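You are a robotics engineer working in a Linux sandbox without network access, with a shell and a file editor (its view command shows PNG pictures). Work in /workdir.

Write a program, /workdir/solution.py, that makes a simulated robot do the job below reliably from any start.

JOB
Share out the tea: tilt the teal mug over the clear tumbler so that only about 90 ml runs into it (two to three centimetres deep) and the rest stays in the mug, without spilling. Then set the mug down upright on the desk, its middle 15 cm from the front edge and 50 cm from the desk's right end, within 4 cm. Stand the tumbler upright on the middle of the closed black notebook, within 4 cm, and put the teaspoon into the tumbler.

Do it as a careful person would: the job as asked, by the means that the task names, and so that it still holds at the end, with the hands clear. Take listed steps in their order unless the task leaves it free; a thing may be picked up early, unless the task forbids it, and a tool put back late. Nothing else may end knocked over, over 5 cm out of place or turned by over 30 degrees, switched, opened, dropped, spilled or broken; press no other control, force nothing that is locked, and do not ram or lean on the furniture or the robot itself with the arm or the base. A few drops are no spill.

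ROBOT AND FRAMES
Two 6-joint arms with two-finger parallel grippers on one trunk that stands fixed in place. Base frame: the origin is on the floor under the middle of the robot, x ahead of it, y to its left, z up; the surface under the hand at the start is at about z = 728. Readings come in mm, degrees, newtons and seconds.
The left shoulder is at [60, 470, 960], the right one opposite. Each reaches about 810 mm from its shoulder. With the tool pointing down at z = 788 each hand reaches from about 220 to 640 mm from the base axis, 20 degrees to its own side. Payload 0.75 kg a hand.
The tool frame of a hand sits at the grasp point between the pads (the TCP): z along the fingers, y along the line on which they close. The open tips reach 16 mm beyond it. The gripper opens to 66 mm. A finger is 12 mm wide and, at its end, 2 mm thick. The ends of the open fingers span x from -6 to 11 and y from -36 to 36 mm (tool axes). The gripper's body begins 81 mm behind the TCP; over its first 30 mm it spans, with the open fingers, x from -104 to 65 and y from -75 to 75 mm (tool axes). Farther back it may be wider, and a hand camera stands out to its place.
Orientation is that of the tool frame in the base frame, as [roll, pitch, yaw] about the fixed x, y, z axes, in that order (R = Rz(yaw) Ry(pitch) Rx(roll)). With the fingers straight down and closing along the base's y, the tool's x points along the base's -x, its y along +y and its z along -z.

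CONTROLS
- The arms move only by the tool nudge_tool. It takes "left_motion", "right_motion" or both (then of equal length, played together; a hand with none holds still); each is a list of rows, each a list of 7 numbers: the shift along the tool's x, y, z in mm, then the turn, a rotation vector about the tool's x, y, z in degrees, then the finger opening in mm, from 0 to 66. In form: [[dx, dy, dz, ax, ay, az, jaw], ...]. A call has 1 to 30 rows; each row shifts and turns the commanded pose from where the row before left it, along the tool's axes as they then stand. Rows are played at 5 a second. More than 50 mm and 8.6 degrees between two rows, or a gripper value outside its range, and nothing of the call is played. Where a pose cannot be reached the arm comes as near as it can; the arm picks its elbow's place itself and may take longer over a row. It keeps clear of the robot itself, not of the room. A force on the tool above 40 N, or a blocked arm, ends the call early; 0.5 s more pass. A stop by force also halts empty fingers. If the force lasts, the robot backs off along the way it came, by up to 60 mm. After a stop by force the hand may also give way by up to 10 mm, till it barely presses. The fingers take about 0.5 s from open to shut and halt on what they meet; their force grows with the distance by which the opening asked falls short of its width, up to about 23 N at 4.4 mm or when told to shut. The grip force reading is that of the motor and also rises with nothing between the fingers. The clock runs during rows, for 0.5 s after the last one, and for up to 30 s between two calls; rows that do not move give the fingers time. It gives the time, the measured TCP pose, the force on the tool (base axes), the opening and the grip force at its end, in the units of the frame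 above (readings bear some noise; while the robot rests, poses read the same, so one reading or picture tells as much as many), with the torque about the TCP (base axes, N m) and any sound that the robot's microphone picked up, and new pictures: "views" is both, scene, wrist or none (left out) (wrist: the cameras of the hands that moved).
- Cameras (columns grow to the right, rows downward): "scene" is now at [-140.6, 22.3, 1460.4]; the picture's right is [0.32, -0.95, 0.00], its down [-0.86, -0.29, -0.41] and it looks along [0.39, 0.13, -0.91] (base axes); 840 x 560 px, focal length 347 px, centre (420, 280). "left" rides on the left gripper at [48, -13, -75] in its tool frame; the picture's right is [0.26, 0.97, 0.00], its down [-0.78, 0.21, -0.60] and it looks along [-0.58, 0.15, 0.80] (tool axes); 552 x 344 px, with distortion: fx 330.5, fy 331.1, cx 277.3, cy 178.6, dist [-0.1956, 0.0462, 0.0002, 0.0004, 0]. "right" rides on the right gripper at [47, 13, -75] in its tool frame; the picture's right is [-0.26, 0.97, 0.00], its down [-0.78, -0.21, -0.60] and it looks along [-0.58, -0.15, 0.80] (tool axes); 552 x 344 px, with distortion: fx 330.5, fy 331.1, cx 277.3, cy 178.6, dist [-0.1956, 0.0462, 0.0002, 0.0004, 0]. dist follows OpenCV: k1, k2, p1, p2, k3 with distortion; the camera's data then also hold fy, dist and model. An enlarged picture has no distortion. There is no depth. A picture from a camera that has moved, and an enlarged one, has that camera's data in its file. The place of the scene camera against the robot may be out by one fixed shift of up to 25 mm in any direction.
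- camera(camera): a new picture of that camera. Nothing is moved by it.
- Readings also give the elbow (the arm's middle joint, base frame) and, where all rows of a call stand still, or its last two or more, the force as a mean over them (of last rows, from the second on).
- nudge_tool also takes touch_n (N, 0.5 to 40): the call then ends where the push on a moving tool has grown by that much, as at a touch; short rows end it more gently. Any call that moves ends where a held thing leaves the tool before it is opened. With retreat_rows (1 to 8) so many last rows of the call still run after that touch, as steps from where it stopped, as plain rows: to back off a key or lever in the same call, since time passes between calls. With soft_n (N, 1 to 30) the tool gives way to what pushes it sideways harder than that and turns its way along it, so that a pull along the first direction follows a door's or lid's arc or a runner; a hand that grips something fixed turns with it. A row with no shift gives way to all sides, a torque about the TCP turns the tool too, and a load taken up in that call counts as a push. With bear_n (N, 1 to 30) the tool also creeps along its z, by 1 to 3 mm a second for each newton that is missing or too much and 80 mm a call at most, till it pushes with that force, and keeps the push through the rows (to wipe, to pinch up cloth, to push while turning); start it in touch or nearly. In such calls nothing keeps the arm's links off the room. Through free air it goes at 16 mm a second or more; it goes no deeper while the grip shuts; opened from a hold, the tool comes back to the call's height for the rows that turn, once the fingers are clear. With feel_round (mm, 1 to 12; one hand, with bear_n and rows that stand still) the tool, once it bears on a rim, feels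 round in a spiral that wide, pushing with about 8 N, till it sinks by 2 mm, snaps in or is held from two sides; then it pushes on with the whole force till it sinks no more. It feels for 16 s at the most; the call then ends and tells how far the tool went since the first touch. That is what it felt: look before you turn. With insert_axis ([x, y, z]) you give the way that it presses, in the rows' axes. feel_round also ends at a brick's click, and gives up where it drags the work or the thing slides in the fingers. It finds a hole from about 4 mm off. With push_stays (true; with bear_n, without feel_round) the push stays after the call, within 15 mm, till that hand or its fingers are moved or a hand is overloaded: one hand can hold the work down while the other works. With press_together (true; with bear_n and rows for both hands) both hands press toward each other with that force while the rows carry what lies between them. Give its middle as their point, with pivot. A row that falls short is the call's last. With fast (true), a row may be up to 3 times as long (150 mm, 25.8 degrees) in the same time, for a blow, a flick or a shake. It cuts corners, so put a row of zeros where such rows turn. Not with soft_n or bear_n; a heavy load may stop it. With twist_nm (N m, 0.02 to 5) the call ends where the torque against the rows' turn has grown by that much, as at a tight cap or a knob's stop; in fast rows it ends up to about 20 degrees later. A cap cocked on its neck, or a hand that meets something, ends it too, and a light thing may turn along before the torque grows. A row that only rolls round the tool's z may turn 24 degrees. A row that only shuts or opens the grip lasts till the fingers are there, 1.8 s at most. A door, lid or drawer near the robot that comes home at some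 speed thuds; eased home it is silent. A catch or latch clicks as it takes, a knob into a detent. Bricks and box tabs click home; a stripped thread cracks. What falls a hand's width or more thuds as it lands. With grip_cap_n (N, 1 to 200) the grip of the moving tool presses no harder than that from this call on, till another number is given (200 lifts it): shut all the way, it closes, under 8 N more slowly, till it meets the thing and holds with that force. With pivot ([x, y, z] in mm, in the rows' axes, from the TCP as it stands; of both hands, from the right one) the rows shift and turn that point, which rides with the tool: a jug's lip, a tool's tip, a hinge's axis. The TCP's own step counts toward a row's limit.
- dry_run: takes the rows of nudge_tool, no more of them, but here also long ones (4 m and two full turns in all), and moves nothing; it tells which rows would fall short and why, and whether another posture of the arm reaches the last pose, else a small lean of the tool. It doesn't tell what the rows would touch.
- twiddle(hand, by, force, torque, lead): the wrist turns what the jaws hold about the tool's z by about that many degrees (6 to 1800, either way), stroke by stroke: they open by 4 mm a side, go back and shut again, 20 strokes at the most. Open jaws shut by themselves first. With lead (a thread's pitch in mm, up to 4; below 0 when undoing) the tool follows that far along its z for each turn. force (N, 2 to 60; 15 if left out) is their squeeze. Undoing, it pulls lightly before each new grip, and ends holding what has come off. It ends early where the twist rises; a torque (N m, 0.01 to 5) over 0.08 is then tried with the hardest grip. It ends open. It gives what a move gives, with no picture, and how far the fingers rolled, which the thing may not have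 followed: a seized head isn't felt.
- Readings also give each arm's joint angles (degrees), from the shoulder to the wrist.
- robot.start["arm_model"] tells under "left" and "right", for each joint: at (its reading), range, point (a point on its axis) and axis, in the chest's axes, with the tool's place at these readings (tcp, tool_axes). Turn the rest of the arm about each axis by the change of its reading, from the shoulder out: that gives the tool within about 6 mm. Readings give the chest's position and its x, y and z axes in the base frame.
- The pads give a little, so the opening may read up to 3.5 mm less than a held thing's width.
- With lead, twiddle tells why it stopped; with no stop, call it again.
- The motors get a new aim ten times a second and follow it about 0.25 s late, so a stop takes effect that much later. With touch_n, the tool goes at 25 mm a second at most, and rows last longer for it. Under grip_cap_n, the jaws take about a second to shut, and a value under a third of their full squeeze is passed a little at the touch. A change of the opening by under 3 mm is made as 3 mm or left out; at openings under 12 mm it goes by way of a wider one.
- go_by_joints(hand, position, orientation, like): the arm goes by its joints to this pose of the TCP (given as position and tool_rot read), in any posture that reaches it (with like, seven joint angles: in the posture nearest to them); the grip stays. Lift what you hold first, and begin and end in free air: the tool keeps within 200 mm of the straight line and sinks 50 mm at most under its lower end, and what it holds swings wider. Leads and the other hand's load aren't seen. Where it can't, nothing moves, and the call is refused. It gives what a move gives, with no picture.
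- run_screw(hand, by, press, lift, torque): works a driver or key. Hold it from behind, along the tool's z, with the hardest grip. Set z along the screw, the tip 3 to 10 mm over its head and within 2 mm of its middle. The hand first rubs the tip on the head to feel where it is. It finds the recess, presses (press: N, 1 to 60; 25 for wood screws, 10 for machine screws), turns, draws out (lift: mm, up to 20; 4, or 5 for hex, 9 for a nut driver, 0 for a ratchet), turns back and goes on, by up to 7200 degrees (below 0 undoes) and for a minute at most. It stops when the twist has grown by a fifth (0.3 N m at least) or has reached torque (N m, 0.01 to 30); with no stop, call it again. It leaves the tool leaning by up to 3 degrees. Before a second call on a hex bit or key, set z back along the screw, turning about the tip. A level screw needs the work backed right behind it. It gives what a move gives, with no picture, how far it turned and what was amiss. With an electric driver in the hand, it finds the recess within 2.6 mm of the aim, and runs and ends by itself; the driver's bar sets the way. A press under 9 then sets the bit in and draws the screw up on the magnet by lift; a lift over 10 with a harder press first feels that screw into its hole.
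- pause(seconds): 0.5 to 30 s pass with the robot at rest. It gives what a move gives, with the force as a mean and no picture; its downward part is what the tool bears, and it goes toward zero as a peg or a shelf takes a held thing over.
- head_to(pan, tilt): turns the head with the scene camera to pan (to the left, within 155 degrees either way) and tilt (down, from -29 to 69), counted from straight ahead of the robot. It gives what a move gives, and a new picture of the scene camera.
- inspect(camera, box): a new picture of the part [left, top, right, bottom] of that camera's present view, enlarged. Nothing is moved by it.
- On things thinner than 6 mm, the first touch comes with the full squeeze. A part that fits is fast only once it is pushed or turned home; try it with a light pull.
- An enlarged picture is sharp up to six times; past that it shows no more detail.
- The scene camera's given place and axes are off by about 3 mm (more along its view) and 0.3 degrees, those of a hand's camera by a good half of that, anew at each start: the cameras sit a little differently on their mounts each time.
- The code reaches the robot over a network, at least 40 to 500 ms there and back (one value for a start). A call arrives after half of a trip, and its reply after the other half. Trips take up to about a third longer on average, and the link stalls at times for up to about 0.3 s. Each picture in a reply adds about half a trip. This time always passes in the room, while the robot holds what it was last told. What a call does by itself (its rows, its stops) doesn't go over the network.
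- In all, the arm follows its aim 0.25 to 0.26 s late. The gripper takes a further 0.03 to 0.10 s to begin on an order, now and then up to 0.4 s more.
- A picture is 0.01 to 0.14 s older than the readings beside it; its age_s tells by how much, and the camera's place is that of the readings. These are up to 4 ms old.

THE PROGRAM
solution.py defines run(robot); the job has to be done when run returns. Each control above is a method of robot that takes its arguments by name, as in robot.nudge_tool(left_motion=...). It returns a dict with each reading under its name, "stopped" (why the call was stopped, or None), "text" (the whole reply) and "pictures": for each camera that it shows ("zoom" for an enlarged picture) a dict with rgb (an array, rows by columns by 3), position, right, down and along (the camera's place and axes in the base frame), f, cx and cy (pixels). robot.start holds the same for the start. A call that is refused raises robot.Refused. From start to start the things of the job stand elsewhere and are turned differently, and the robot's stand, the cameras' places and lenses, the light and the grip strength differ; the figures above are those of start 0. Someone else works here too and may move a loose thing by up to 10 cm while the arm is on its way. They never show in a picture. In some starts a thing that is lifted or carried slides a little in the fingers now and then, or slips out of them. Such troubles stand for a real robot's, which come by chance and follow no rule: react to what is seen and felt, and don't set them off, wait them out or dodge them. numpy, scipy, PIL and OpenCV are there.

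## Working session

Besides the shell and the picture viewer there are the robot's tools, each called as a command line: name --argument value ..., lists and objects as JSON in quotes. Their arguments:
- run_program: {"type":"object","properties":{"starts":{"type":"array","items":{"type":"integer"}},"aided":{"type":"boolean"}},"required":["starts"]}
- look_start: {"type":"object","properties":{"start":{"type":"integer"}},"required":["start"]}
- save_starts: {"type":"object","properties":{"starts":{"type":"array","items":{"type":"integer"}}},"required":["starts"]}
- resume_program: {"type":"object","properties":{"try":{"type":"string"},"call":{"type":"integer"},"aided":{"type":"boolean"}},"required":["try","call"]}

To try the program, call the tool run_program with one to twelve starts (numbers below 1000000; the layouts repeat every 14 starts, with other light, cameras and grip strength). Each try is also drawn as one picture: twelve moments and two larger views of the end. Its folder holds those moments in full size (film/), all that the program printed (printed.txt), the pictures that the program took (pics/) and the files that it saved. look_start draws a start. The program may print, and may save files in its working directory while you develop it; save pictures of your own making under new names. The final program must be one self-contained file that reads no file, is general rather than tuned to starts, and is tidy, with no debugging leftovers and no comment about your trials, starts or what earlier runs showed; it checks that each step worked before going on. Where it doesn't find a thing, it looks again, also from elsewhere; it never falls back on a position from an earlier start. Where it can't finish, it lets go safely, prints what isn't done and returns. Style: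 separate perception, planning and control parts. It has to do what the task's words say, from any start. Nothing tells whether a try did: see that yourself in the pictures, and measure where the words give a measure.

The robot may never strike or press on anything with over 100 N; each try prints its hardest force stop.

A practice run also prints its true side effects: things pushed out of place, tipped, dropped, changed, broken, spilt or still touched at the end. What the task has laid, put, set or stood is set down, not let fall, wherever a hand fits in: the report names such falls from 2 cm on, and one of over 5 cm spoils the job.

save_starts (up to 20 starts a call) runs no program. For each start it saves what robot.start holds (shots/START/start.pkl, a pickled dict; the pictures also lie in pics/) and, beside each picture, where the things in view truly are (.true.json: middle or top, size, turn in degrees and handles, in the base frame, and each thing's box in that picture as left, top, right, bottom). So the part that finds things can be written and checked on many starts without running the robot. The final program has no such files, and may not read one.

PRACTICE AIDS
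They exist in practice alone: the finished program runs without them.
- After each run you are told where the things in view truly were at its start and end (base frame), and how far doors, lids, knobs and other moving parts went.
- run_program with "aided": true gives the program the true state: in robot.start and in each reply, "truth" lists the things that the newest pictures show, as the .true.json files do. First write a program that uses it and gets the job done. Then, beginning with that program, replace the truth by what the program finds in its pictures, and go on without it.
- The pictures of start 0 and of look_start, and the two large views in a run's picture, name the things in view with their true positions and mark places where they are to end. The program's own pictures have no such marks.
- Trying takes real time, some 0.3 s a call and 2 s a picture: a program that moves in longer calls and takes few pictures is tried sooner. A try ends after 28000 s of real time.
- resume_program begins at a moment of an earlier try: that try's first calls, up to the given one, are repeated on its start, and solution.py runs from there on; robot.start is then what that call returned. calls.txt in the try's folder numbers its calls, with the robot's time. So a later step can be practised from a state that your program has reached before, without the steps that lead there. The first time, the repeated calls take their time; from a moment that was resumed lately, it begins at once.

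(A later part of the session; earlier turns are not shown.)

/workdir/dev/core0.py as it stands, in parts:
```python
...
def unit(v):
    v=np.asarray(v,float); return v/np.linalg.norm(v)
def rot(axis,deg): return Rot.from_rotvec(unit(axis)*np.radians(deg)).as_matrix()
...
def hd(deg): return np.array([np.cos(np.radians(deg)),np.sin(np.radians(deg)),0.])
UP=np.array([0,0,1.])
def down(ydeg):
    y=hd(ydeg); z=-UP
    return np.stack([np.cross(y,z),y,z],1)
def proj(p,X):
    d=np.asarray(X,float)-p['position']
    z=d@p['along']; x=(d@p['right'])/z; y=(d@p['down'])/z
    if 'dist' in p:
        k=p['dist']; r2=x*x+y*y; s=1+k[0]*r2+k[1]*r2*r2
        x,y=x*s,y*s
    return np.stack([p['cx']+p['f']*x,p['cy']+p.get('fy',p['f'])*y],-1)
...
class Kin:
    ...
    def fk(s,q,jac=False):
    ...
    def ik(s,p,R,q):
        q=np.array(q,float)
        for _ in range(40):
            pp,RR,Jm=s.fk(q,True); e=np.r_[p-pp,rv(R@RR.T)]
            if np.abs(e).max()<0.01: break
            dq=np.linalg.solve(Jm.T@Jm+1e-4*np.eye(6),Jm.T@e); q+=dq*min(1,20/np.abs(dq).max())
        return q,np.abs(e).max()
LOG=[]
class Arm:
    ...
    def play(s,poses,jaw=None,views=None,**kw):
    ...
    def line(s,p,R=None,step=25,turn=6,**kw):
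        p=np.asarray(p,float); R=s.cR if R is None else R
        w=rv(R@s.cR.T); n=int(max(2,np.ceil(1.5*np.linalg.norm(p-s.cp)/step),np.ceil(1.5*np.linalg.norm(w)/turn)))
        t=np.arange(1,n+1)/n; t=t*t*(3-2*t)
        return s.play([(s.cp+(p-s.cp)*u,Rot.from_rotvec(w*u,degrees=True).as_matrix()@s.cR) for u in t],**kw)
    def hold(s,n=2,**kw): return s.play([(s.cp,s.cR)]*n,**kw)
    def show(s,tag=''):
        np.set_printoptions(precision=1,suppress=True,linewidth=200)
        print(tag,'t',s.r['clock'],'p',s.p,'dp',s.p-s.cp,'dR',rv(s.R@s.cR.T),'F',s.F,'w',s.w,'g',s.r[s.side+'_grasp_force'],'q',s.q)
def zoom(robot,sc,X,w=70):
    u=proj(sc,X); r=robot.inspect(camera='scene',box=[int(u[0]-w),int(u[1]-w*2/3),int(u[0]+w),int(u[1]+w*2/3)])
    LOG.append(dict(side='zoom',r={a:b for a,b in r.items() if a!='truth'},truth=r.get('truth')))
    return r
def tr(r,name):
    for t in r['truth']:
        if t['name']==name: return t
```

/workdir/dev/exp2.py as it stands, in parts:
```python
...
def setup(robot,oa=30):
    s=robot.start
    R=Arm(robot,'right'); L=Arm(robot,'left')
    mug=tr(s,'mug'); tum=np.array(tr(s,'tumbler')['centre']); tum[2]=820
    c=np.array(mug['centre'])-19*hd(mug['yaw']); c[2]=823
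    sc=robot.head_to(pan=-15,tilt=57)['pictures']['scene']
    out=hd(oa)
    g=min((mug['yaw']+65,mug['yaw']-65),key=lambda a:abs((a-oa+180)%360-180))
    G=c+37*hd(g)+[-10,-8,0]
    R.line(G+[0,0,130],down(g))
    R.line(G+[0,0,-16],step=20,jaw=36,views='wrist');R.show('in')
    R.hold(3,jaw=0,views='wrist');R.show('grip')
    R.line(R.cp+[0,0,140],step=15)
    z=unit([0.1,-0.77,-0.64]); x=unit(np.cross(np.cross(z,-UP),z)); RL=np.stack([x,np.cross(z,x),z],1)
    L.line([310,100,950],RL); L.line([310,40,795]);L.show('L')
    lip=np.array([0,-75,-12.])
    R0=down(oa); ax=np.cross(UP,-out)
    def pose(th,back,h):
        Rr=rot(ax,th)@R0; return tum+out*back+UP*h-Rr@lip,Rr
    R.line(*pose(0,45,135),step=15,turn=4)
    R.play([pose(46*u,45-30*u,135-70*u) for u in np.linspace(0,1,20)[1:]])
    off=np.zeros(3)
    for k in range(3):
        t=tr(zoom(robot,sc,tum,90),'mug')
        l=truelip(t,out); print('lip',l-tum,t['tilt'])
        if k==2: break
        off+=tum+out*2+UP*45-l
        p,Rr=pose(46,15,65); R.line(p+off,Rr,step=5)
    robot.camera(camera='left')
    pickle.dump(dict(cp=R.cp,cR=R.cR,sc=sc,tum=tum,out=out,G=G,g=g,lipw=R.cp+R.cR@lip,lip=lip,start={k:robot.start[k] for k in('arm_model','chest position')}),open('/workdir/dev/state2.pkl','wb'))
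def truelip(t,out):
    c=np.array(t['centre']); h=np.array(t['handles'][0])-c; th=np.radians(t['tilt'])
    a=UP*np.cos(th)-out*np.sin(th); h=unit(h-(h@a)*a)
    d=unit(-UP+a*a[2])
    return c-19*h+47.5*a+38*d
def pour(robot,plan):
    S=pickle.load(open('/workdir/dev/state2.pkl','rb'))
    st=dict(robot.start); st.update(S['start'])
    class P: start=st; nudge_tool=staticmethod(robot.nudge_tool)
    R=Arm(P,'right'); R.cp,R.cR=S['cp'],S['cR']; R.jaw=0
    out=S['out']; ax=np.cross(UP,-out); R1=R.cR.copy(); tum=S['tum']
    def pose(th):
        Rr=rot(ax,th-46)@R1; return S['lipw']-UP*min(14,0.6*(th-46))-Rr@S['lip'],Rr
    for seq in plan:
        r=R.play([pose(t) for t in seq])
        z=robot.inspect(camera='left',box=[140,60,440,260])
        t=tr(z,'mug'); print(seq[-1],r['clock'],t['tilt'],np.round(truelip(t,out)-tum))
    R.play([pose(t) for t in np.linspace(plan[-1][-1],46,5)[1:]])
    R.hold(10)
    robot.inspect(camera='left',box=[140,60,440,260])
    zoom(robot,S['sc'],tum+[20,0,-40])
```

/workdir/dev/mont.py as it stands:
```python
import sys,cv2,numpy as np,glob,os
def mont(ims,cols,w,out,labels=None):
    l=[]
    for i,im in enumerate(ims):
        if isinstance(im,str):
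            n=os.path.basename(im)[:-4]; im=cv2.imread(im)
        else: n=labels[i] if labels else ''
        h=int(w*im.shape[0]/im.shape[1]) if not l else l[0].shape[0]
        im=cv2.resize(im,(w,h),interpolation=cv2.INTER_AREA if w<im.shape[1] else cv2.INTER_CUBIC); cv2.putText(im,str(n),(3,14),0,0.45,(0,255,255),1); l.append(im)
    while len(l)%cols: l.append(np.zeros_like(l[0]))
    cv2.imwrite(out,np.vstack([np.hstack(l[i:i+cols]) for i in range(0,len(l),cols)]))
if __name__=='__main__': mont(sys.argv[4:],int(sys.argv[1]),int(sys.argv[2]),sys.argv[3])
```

View /tmp/a.png

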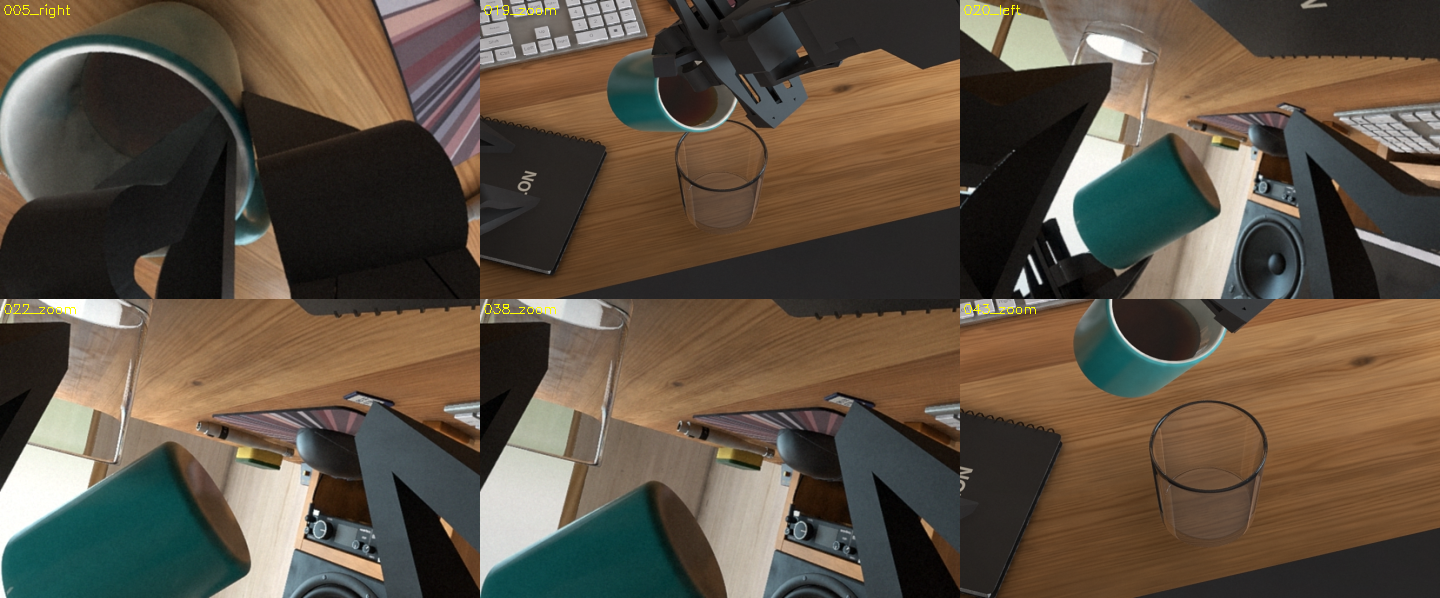

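```bash
cd /workdir/dev; cat > ikpath.py <<'EOF'
from core0 import *
np.set_printoptions(precision=0,suppress=True,linewidth=200)
s=pickle.load(open('../shots/0/start.pkl','rb')); k=Kin(s,'right')
for tum in ([289,-140,820],[445,-37,820]):
  tum=np.array(tum,float); rad=np.degrees(np.arctan2(tum[1]+470,tum[0]-60))
  for d in (-25,0,25,45):
    oa=rad+d; out=hd(oa); ax=np.cross(UP,-out); q=np.array([rad,20,90,0,70,90.]); L=[]
    for th in range(0,81,2):
        Rr=rot(ax,th)@down(oa); p=tum+UP*(35+max(0,50-th)*2)-Rr@[0,-75,-12]
        q,e=k.ik(p,Rr,q)
        if th in(0,40,50,60,70,80): L.append(str(q[[1,2,3,4,5]]))
    print(tum[:2],d,' '.join(L))
EOF
python3 ikpath.py
```

```text
[ 289. -140.] -25 [ 24.  78.   0.  77. 111.] [  9. 118. -49.  25. 159.] [  9. 126. -91.  24. 203.] [   9.  132. -115.   34.  229.] [  11.  137. -127.   47.  243.] [  15.  141. -133.   63.  252.]
[ 289. -140.] 0 [26. 76.  0. 78. 90.] [  8. 120.   0.  13.  90.] [  8. 129.  -1.  -6.  91.] [  7. 136.  -0. -22.  90.] [  8. 142.  -0. -40.  90.] [ 12. 147.  -0. -59.  90.]
[ 289. -140.] 25 [24. 78.  0. 77. 69.] [  9. 118.  49.  25.  21.] [  9. 126.  91.  24. -23.] [  9. 132. 115.  34. -49.] [ 11. 137. 127.  47. -63.] [ 15. 141. 133.  63. -72.]
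[ 289. -140.] 45 [22. 82.  0. 76. 52.] [ 11. 115.  52.  40.   0.] [ 13. 121.  75.  41. -24.] [ 13. 125.  89.  49. -40.] [ 16. 129.  98.  59. -52.] [ 20. 131. 104.  71. -61.]
[445. -37.] -25 [ 64.  10.   0. 106. 112.] [ 95. -45. -17.  93. 111.] [104. -58. -22.  87. 111.] [111. -66. -27.  81. 112.] [117. -73. -32.  73. 113.] [123. -78. -39.  64. 116.]
[445. -37.] 0 [ 64.  10.   0. 106.  90.] [ 96. -48.   0.  92.  90.] [106. -61.   0.  85.  90.] [113. -71.   0.  78.  90.] [119. -78.   0.  69.  90.] [126. -84.   0.  59.  90.]
[445. -37.] 25 [ 64.  10.   0. 106.  68.] [ 95. -45.  18.  93.  69.] [104. -58.  22.  87.  69.] [111. -66.  27.  81.  68.] [117. -73.  33.  73.  67.] [123. -78.  39.  64.  63.]
[445. -37.] 45 [ 63.  10.   0. 106.  50.] [ 93. -40.  30.  97.  52.] [101. -50.  38.  92.  52.] [106. -57.  45.  87.  51.] [112. -62.  54.  81.  49.] [117. -66.  62.  74.  46.]
```

```bash
cd /workdir/dev; python3 - <<'EOF'
s=open('exp2.py').read()
s=s.replace("oa=30","oa=95")
s=s.replace("    L.line([310,100,950],RL); L.line([310,40,795]);L.show('L')\n","")
s=s.replace("    sc=robot.head_to","    L.line([330,330,1020])\n    sc=robot.head_to")
s=s.replace("    robot.camera(camera='left')\n","")
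s=s.replace("""        z=robot.inspect(camera='left',box=[140,60,440,260])
        t=tr(z,'mug'); print(seq[-1],r['clock'],t['tilt'],np.round(truelip(t,out)-tum))""","""        z=zoom(robot,S['sc'],tum+[0,20,-20])
        t=tr(z,'mug'); print(seq[-1],r['clock'],t['tilt'],np.round(truelip(t,out)-tum),np.round(R.p-R.cp))""")
s=s.replace("    robot.inspect(camera='left',box=[140,60,440,260])\n","")
s=s.replace("g=min((mug['yaw']+65,mug['yaw']-65),key=lambda a:abs((a-oa+180)%360-180))","g=mug['yaw']+65")
open('exp2.py','w').write(s)
EOF
```

```text
(no output)
```

run_program --starts '[0]' --aided true

```text
start 0: the program ran to its end; ended at 55 s after 33 calls; force stops 0; side effects: mug tipped; mug is still touched; picture: runs/007_start0/film.png
truly, at the start (base frame, mm): mug middle [378.0, -285.0, 775.0], turned -93.0 degrees; tumbler middle [289.0, -140.0, 774.0], turned -37.0 degrees; desk front top [335.0, -100.0, 728.0], turned -90.0 degrees; notebook middle [371.0, 76.0, 734.0], turned 149.0 degrees; teaspoon middle [320.0, 323.0, 735.0], turned -180.0 degrees; memory card middle [496.0, -168.0, 729.0], turned -78.0 degrees; monitor power button middle [671.0, -215.0, 868.0], slid to -0.0 (shut 0.0, open 2.0); enter key middle [534.0, -110.0, 736.0], slid to -0.0 (shut 0.0, open 2.0); keypad point key middle [534.0, -92.0, 736.0], slid to -0.0 (shut 0.0, open 2.0); usb stick middle [579.0, -172.0, 732.0], turned -105.0 degrees; keypad three key middle [552.0, -92.0, 738.0], slid to -0.0 (shut 0.0, open 2.0); wireless mouse middle [595.0, -338.0, 752.0], turned -104.0 degrees; keypad zero key middle [533.0, -66.0, 736.0], slid to -0.0 (shut 0.0, open 2.0); keypad plus key middle [571.0, -109.0, 739.0], slid to -0.0 (shut 0.0, open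 2.0); keypad two key middle [552.0, -74.0, 738.0], slid to -0.0 (shut 0.0, open 2.0); keypad six key middle [571.0, -91.0, 739.0], slid to -0.0 (shut 0.0, open 2.0)
truly, at the end (base frame, mm): mug middle [300.0, -73.0, 864.0], turned 27.0 degrees; tumbler middle [289.0, -140.0, 774.0], turned -37.0 degrees; desk front top [335.0, -100.0, 728.0], turned -90.0 degrees; notebook middle [371.0, 76.0, 734.0], turned 149.0 degrees; teaspoon middle [320.0, 323.0, 735.0], turned -180.0 degrees; keypad zero key middle [533.0, -66.0, 736.0], slid to -0.0 (shut 0.0, open 2.0); right key middle [533.0, -34.0, 736.0], slid to -0.0 (shut 0.0, open 2.0); down key middle [532.0, -16.0, 736.0], slid to -0.0 (shut 0.0, open 2.0); left key middle [532.0, 1.0, 736.0], slid to -0.0 (shut 0.0, open 2.0); keypad two key middle [552.0, -74.0, 738.0], slid to -0.0 (shut 0.0, open 2.0); keypad three key middle [552.0, -92.0, 738.0], slid to -0.0 (shut 0.0, open 2.0); keypad one key middle [552.0, -56.0, 738.0], slid to -0.0 (shut 0.0, open 2.0); right ctrl key middle [531.0, 27.0, 736.0], slid to -0.0 (shut 0.0, open 2.0); up key middle [551.0, -16.0, 738.0], slid to -0.0 (shut 0.0, open 2.0); menu key middle [531.0, 50.0, 736.0], slid to -0.0 (shut 0.0, open 2.0); keypad five key middle [571.0, -74.0, 739.0], slid to -0.0 (shut 0.0, open 2.0)
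truly, parts that move: monitor power button slides from 0 (shut) to 2 (open) mm: -0 at the start, -0 to -0 on the way, -0 at the end; enter key slides from 0 (shut) to 2 (open) mm: -0 at the start, -0 to -0 on the way, -0 at the end; keypad point key slides from 0 (shut) to 2 (open) mm: -0 at the start, -0 to -0 on the way, -0 at the end; keypad three key slides from 0 (shut) to 2 (open) mm: -0 at the start, -0 to -0 on the way, -0 at the end; keypad zero key slides from 0 (shut) to 2 (open) mm: -0 at the start, -0 to -0 on the way, -0 at the end; keypad plus key slides from 0 (shut) to 2 (open) mm: -0 at the start, -0 to -0 on the way, -0 at the end; keypad two key slides from 0 (shut) to 2 (open) mm: -0 at the start, -0 to -0 on the way, -0 at the end; keypad six key slides from 0 (shut) to 2 (open) mm: -0 at the start, -0 to -0 on the way, -0 at the end
in t 15.4 p [ 403.7 -289.3  813.3] dp [2.  2.1 6.3] dR [ 0.5 -0.6  0.1] F [2.7 0.9 6.3] w 35.9 g 0.1 q [ 27.6  21.6 111.2   0.3  46.4 145.3]
grip t 17.0 p [ 403.8 -289.9  811.9] dp [2.1 1.5 4.9] dR [ 0.5 -0.4 -0.2] F [-1.9  0.1  6.1] w 4.2 g 23.5 q [ 27.5  21.8 111.2   0.4  46.3 145.4]
lip [-14.2  16.4  40.9] 44
lip [-0.2  2.4 44.9] 44
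lip [-0.2  2.4 44.9] 44
54 41.0 51 [-1.  2. 42.] [ -1.   0. -14.]
56 42.3 53 [-1.  2. 42.] [  0.  -0. -13.]
58 43.8 55 [-3.  1. 40.] [ -1.  -0. -12.]
60 45.1 57 [-3.  2. 42.] [ 0.  0. -9.]
62 46.4 59 [-3.  2. 43.] [ 1.  0. -7.]
64 47.7 61 [-4.  3. 43.] [-1.  0. -4.]
66 49.2 63 [-4.  3. 46.] [-0.  0. -1.]
68 50.6 65 [-5.  3. 46.] [0. 1. 2.]
```

```bash
cd /workdir/runs/007_start0; python3 - <<'EOF'
import sys,glob,cv2; sys.path.insert(0,'/workdir/dev')
from mont import mont
f=sorted(glob.glob('pics/*zoom.png'))[-8:]
mont([cv2.imread(x)[40:520,130:650] for x in f],4,420,'/tmp/a.png',[x[5:8] for x in f])
EOF
sed -n 10,18p calls.txt | tr '\n' ';'
```

```text
10 36.0 s inspect;11 38.2 s nudge_tool;12 38.3 s inspect;13 39.5 s nudge_tool;14 39.7 s inspect;15 41.0 s nudge_tool;16 41.2 s inspect;17 42.3 s nudge_tool;18 42.5 s inspect;
```

View /tmp/a.png

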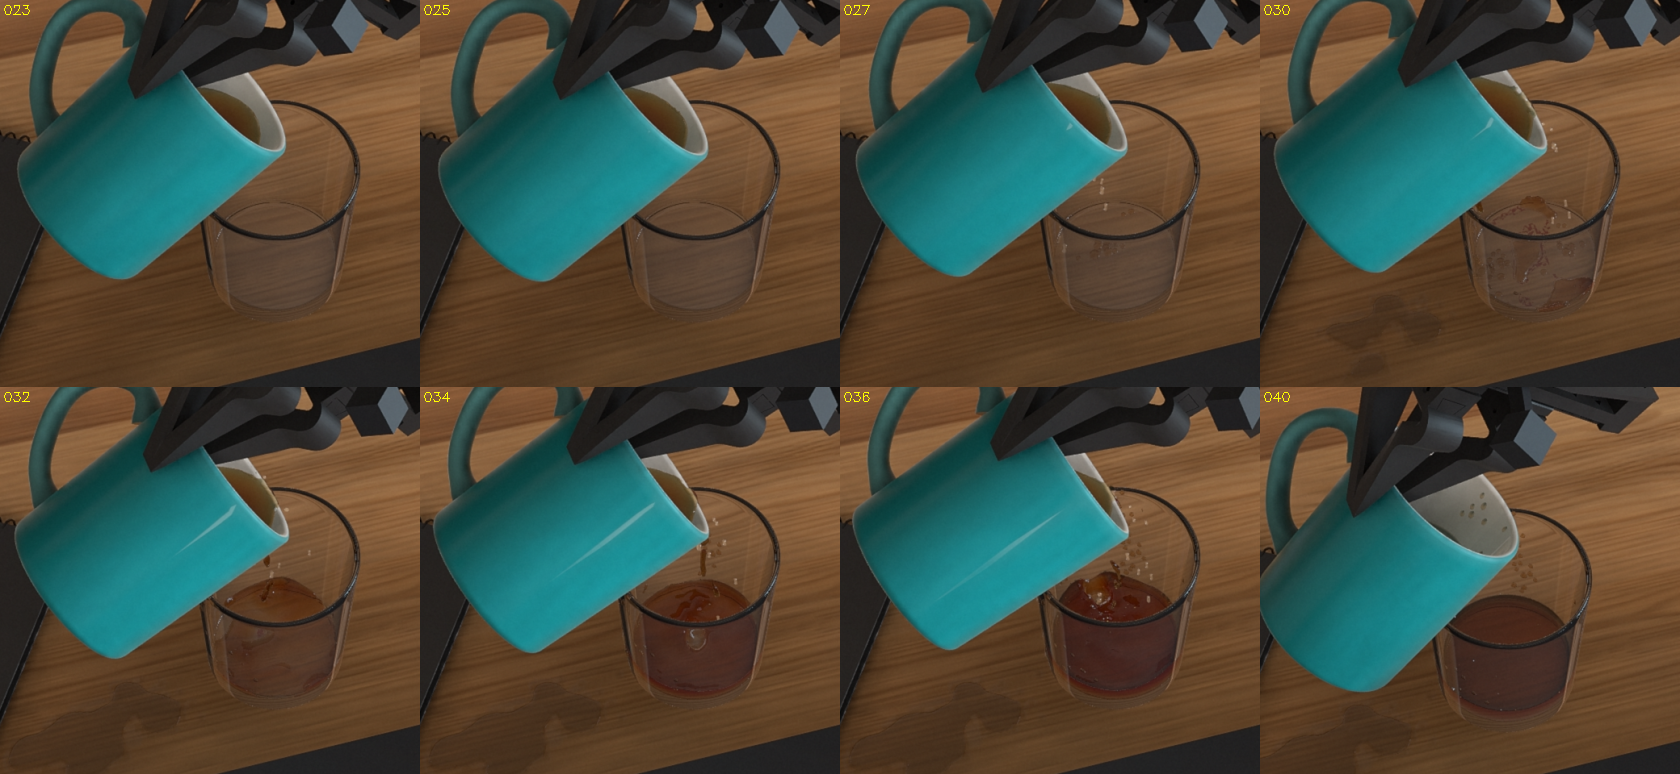

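```bash
cd /workdir/dev; cat >> exp2.py <<'EOF'
def pour2(robot,plan,fwd=0,drop=0):
    S=pickle.load(open('/workdir/dev/state2.pkl','rb'))
    st=dict(robot.start); st.update(S['start'])
    class P: start=st; nudge_tool=staticmethod(robot.nudge_tool)
    R=Arm(P,'right'); R.cp,R.cR=S['cp'],S['cR']; R.jaw=0
    out=S['out']; ax=np.cross(UP,-out); R1=R.cR.copy(); tum=S['tum']
    def pose(th):
        Rr=rot(ax,th-46)@R1; u=min(1,(th-46)/8)
        return S['lipw']-UP*(th-46)*drop-out*fwd*u-Rr@S['lip'],Rr
    for seq in plan:
        r=R.play([pose(t) for t in seq])
        z=zoom(robot,S['sc'],tum+[0,20,-20])
        t=tr(z,'mug'); print(seq[-1],r['clock'],t['tilt'],np.round(truelip(t,out)-tum),np.round(R.p-R.cp))
    R.play([pose(t) for t in np.linspace(plan[-1][-1],46,5)[1:]])
    R.hold(10)
    zoom(robot,S['sc'],tum+[0,20,-40])
EOF
cat > ../solution.py <<'EOF'
import sys; sys.path.insert(0,'/workdir/dev')
from exp2 import *
def run(robot):
    pour2(robot,[[48,50,52,54],[56,59,62,65,68],[68],[68],[68],[68,68,68],[68]*10],fwd=8,drop=1.0)
EOF
cat > lastz.py <<'EOF'
import sys,glob,cv2,os; sys.path.insert(0,'/workdir/dev')
from mont import mont
d=sorted(glob.glob('/workdir/runs/*'))[-1]; print(d)
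f=sorted(glob.glob(d+'/pics/*zoom.png'))[-int(sys.argv[1]):]
mont([cv2.imread(x)[80:560,100:680] for x in f],4,360,'/tmp/a.png',[os.path.basename(x)[:3] for x in f])
EOF
```

```text
(no output)
```

resume_program --try "007_start0" --call 14 --aided true

```text
start 0: the program ran to its end; ended at 56 s after 17 calls; force stops 0; side effects: mug tipped; mug is still touched; picture: runs/008_start0/film.png
truly, at the start (base frame, mm): mug middle [378.0, -285.0, 775.0], turned -93.0 degrees; tumbler middle [289.0, -140.0, 774.0], turned -37.0 degrees; desk front top [335.0, -100.0, 728.0], turned -90.0 degrees; notebook middle [371.0, 76.0, 734.0], turned 149.0 degrees; teaspoon middle [320.0, 323.0, 735.0], turned -180.0 degrees; memory card middle [496.0, -168.0, 729.0], turned -78.0 degrees; monitor power button middle [671.0, -215.0, 868.0], slid to -0.0 (shut 0.0, open 2.0); enter key middle [534.0, -110.0, 736.0], slid to -0.0 (shut 0.0, open 2.0); keypad point key middle [534.0, -92.0, 736.0], slid to -0.0 (shut 0.0, open 2.0); usb stick middle [579.0, -172.0, 732.0], turned -105.0 degrees; keypad three key middle [552.0, -92.0, 738.0], slid to -0.0 (shut 0.0, open 2.0); wireless mouse middle [595.0, -338.0, 752.0], turned -104.0 degrees; keypad zero key middle [533.0, -66.0, 736.0], slid to -0.0 (shut 0.0, open 2.0); keypad plus key middle [571.0, -109.0, 739.0], slid to -0.0 (shut 0.0, open 2.0); keypad two key middle [552.0, -74.0, 738.0], slid to -0.0 (shut 0.0, open 2.0); keypad six key middle [571.0, -91.0, 739.0], slid to -0.0 (shut 0.0, open 2.0)
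truly, at the end (base frame, mm): mug middle [298.0, -73.0, 866.0], turned 27.0 degrees; tumbler middle [289.0, -140.0, 774.0], turned -37.0 degrees; desk front top [335.0, -100.0, 728.0], turned -90.0 degrees; notebook middle [371.0, 76.0, 734.0], turned 149.0 degrees; teaspoon middle [320.0, 323.0, 735.0], turned -180.0 degrees; keypad zero key middle [533.0, -66.0, 736.0], slid to -0.0 (shut 0.0, open 2.0); right key middle [533.0, -34.0, 736.0], slid to -0.0 (shut 0.0, open 2.0); down key middle [532.0, -16.0, 736.0], slid to -0.0 (shut 0.0, open 2.0); left key middle [532.0, 1.0, 736.0], slid to -0.0 (shut 0.0, open 2.0); keypad two key middle [552.0, -74.0, 738.0], slid to -0.0 (shut 0.0, open 2.0); keypad three key middle [552.0, -92.0, 738.0], slid to -0.0 (shut 0.0, open 2.0); keypad one key middle [552.0, -56.0, 738.0], slid to -0.0 (shut 0.0, open 2.0); right ctrl key middle [531.0, 27.0, 736.0], slid to -0.0 (shut 0.0, open 2.0); up key middle [551.0, -16.0, 738.0], slid to -0.0 (shut 0.0, open 2.0); menu key middle [531.0, 50.0, 736.0], slid to -0.0 (shut 0.0, open 2.0); keypad five key middle [571.0, -74.0, 739.0], slid to -0.0 (shut 0.0, open 2.0)
truly, parts that move: monitor power button slides from 0 (shut) to 2 (open) mm: -0 at the start, -0 to -0 on the way, -0 at the end; enter key slides from 0 (shut) to 2 (open) mm: -0 at the start, -0 to -0 on the way, -0 at the end; keypad point key slides from 0 (shut) to 2 (open) mm: -0 at the start, -0 to -0 on the way, -0 at the end; keypad three key slides from 0 (shut) to 2 (open) mm: -0 at the start, -0 to -0 on the way, -0 at the end; keypad zero key slides from 0 (shut) to 2 (open) mm: -0 at the start, -0 to -0 on the way, -0 at the end; keypad plus key slides from 0 (shut) to 2 (open) mm: -0 at the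 start, -0 to -0 on the way, -0 at the end; keypad two key slides from 0 (shut) to 2 (open) mm: -0 at the start, -0 to -0 on the way, -0 at the end; keypad six key slides from 0 (shut) to 2 (open) mm: -0 at the start, -0 to -0 on the way, -0 at the end
54 41.2 51 [-1. -6. 38.] [ -0.   0. -15.]
68 43.3 65 [-5. -4. 38.] [0. 1. 2.]
68 44.4 65 [-6. -4. 38.] [-0.  1.  1.]
68 45.5 65 [-5. -4. 37.] [-0.  1.  1.]
68 46.6 65 [-5. -4. 37.] [-0.  1.  1.]
68 48.1 65 [-5. -5. 37.] [-0.  1.  0.]
68 51.0 65 [-6. -5. 36.] [-1.  0.  0.]
```

```bash
cd /workdir/dev; python3 lastz.py 8
```

```text
/workdir/runs/008_start0
```

View /tmp/a.png

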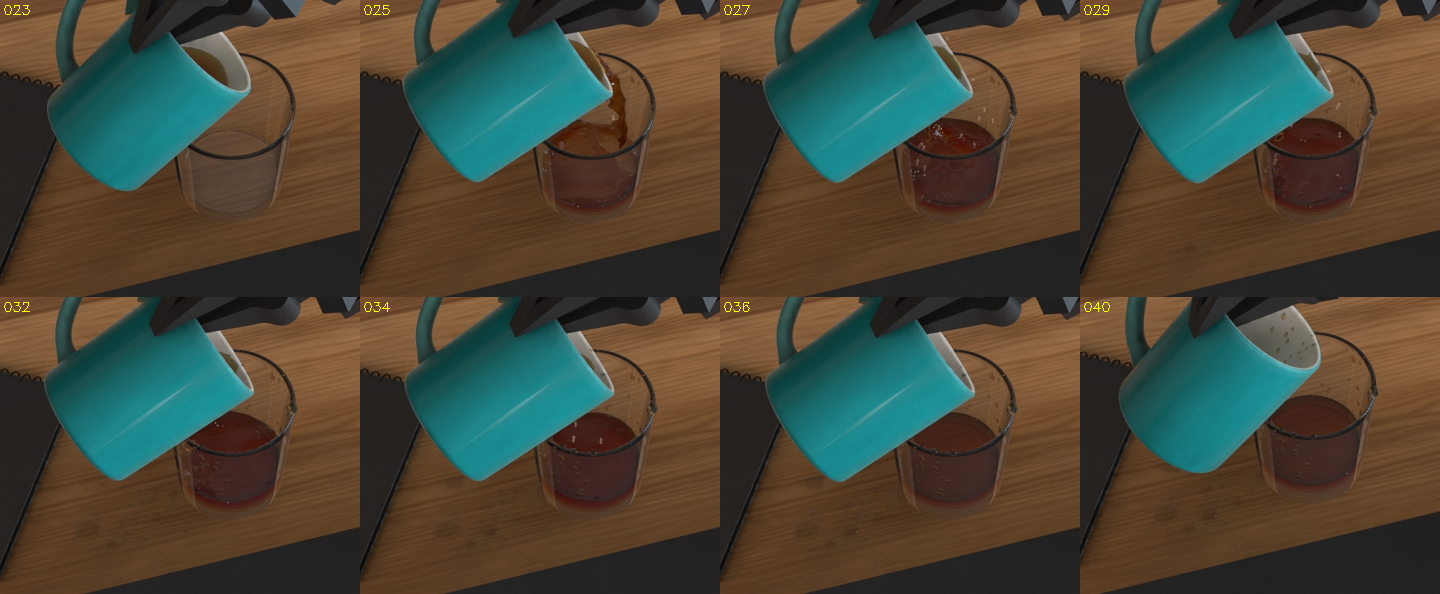

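```bash
cd /workdir/dev; cat > ortho0.py <<'EOF'
from core0 import *
import cv2,json
from mont import mont
def ortho(p,z,x0,x1,y0,y1,res):
    xs=np.arange(x1,x0,-res); ys=np.arange(y1,y0,-res)
    X=np.stack([*np.meshgrid(xs,ys,indexing='ij'),np.full((len(xs),len(ys)),z)],-1)
    u=proj(p,X).astype(np.float32)
    return cv2.remap(p['rgb'],u[...,0]-.5,u[...,1]-.5,cv2.INTER_LINEAR)
if __name__=='__main__':
    l=[]
    for i in (0,3,7,9,11,12):
        s=pickle.load(open(f'../shots/{i}/start.pkl','rb'))
        l.append(ortho(s['pictures']['scene'],728,0,850,-1000,1000,2.5)[:,:,::-1].copy())
    mont(l,2,800,'/tmp/a.png',[0,3,7,9,11,12])
    # box residuals
    for i in list(range(14))+[14,28,15,1009]:
        s=pickle.load(open(f'../shots/{i}/start.pkl','rb')); p=s['pictures']['scene']
        T=json.load(open(f'../shots/{i}/pics/000_scene.true.json'))['things']
        t=[t for t in T if t['name']=='notebook'][0]
        # notebook mask centroid vs truth
        im=ortho(p,741,t['centre'][0]-150,t['centre'][0]+150,t['centre'][1]-150,t['centre'][1]+150,1.0).astype(float)
        m=((im[...,0]-im[...,2])<22).astype(np.float32)
        k=np.zeros((261,261),np.float32); a=t['yaw']
        pts=[np.array([130,130])+(-(sx*77.5*hd(a)+sy*105*hd(a+90))[[1,0]]) for sx,sy in((1,1),(1,-1),(-1,-1),(-1,1))]
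        cv2.fillConvexPoly(k,np.round(np.array(pts)*16).astype(np.int32),1,shift=4); k=k*2-cv2.dilate(k,np.ones((17,17)))
        r=cv2.matchTemplate(m,k,cv2.TM_CCORR); _,_,_,loc=cv2.minMaxLoc(r)
        print(i,(20-loc[1],20-loc[0]),end='; ')
EOF
python3 ortho0.py
```

```text
0 (-8, -2); 1 (-19, 3); 2 (-10, 8); 3 (-19, -19); 4 (-19, 10); 5 (-3, 5); 6 (-12, 13); 7 (-17, -1); 8 (-19, -4); 9 (-19, -8); 10 (-19, 0); 11 (-19, -5); 12 (-18, 1); 13 (-17, -8); 14 (4, 8); 28 (-19, -6); 15 (-16, -5); 1009 (-6, 10); 
```

View /tmp/a.png

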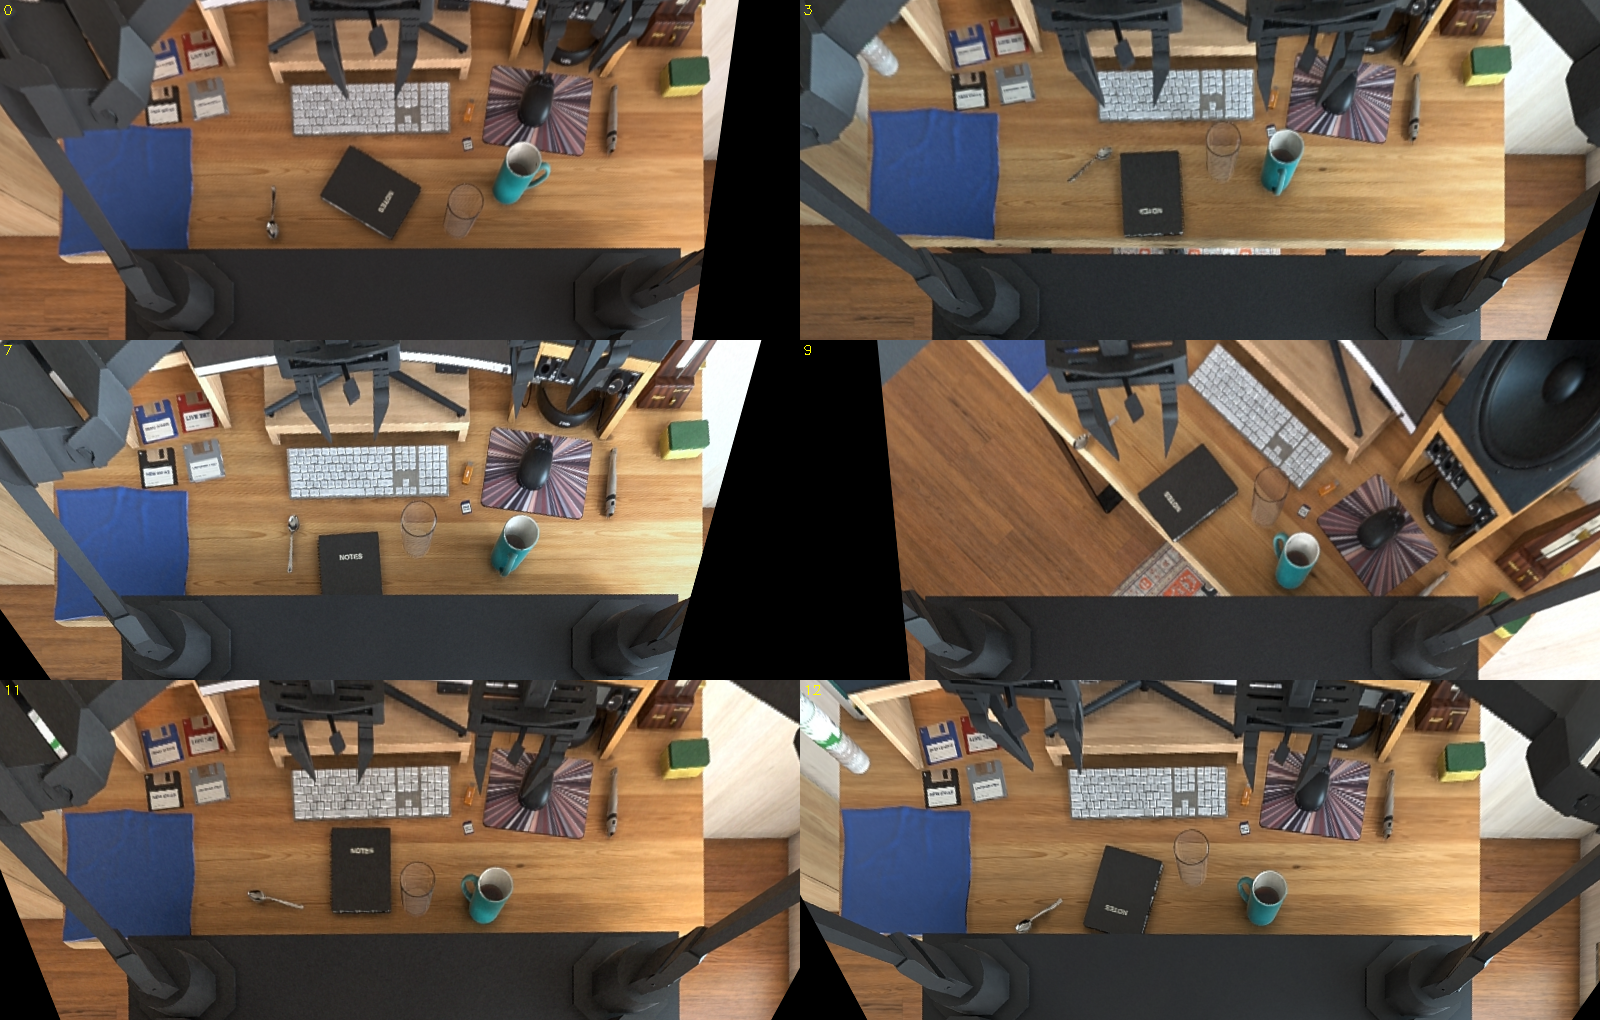

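```bash
cd /workdir/dev; cat > exp3.py <<'EOF'
from core0 import *
def look(dirdeg):
    "tool down, camera looking toward dirdeg"
    return down(dirdeg+90)
def shot(robot,cam,tag,box=None):
    r=robot.inspect(camera=cam,box=box) if box else robot.camera(camera=cam)
    LOG.append(dict(side='shot',tag=tag,r={a:b for a,b in r.items() if a!='truth'})); return r
def joints(A,q,**kw):
    q0=A.kin.ik(A.cp,A.cR,A.q)[0]; n=int(np.abs(q-q0).max()/4)+3
    t=np.arange(1,n+1)/n; t=t*t*(3-2*t)
    return A.play([A.kin.fk(q0+(q-q0)*u) for u in t],**kw)
def goto(A,p,R,q7,**kw):
    sg=1 if A.side=='right' else -1
    q1=sg*np.degrees(np.arctan2(p[1]+sg*470,p[0]-60))
    q,e=A.kin.ik(np.array(p,float),R,[q1,15,90,0,75,q7]); print(np.round(q),end=' ')
    joints(A,q,**kw); LOG[-1]['tag']='w'
def vert(A,p,q7,**kw):
    sg=1 if A.side=='right' else -1
    rad=np.degrees(np.arctan2(p[1]+sg*470,p[0]-60))
    goto(A,p,look(rad-q7),q7,**kw)
def run(robot):
    s=robot.start
    R=Arm(robot,'right'); L=Arm(robot,'left')
    T={n:tr(s,n) for n in('mug','tumbler','notebook','teaspoon','desk front')}
    mug=T['mug']; c=np.array(mug['centre'])-19*hd(mug['yaw']); c[2]=823
    tum=np.array(T['tumbler']['centre']); tum[2]=820; sp=np.array(T['teaspoon']['centre']); nb=np.array(T['notebook']['centre'])
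    vert(L,[290,420,1050],0); vert(R,[290,-400,1050],0)
    r=robot.head_to(pan=0,tilt=62); sc=r['pictures']['scene']; LOG.append(dict(side='shot',tag='wide',r=r))
    def z(X,w,tag):
        u=proj(sc,X); u=np.clip(u,[w,w*2/3],[840-w,560-w*2/3])
        shot(robot,'scene',tag,[int(u[0]-w),int(u[1]-w*2/3),int(u[0]+w),int(u[1]+w*2/3)])
    k=sc['f']/350
    z([400,-170,740],int(140*k),'right3'); z([400,220,740],int(140*k),'left3')
    z(c-[0,0,40],70,'mug'); z(tum-[0,0,40],70,'tumbler'); z(sp,70,'spoon'); z(nb,70,'notebook')
    r=robot.head_to(pan=-45,tilt=50); LOG.append(dict(side='shot',tag='rightwide',r=r))
    vert(R,c+[10,-10,170],-130,views='wrist')
    vert(R,c+[0,0,110],20,views='wrist')
    shot(robot,'right','rz',[160,0,400,150])
    vert(R,np.r_[tum[:2]-45*unit(tum[:2]-[60,-470]),950],80,views='wrist')
    vert(R,np.r_[tum[:2]-38*unit(tum[:2]-[60,-470]),875],90,views='wrist')
    vert(R,[290,-400,1050],0)
    vert(L,np.r_[sp[:2]-30*unit(sp[:2]-[60,470]),900],0,views='wrist')
    vert(L,np.r_[sp[:2]-20*unit(sp[:2]-[60,470]),810],40,views='wrist')
    pickle.dump(dict(log=LOG,T=T,start={k:v for k,v in s.items()}),open('log.pkl','wb'))
EOF
cat > ../solution.py <<'EOF'
import sys; sys.path.insert(0,'/workdir/dev')
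from exp3 import *
EOF
```

```text
(no output)
```

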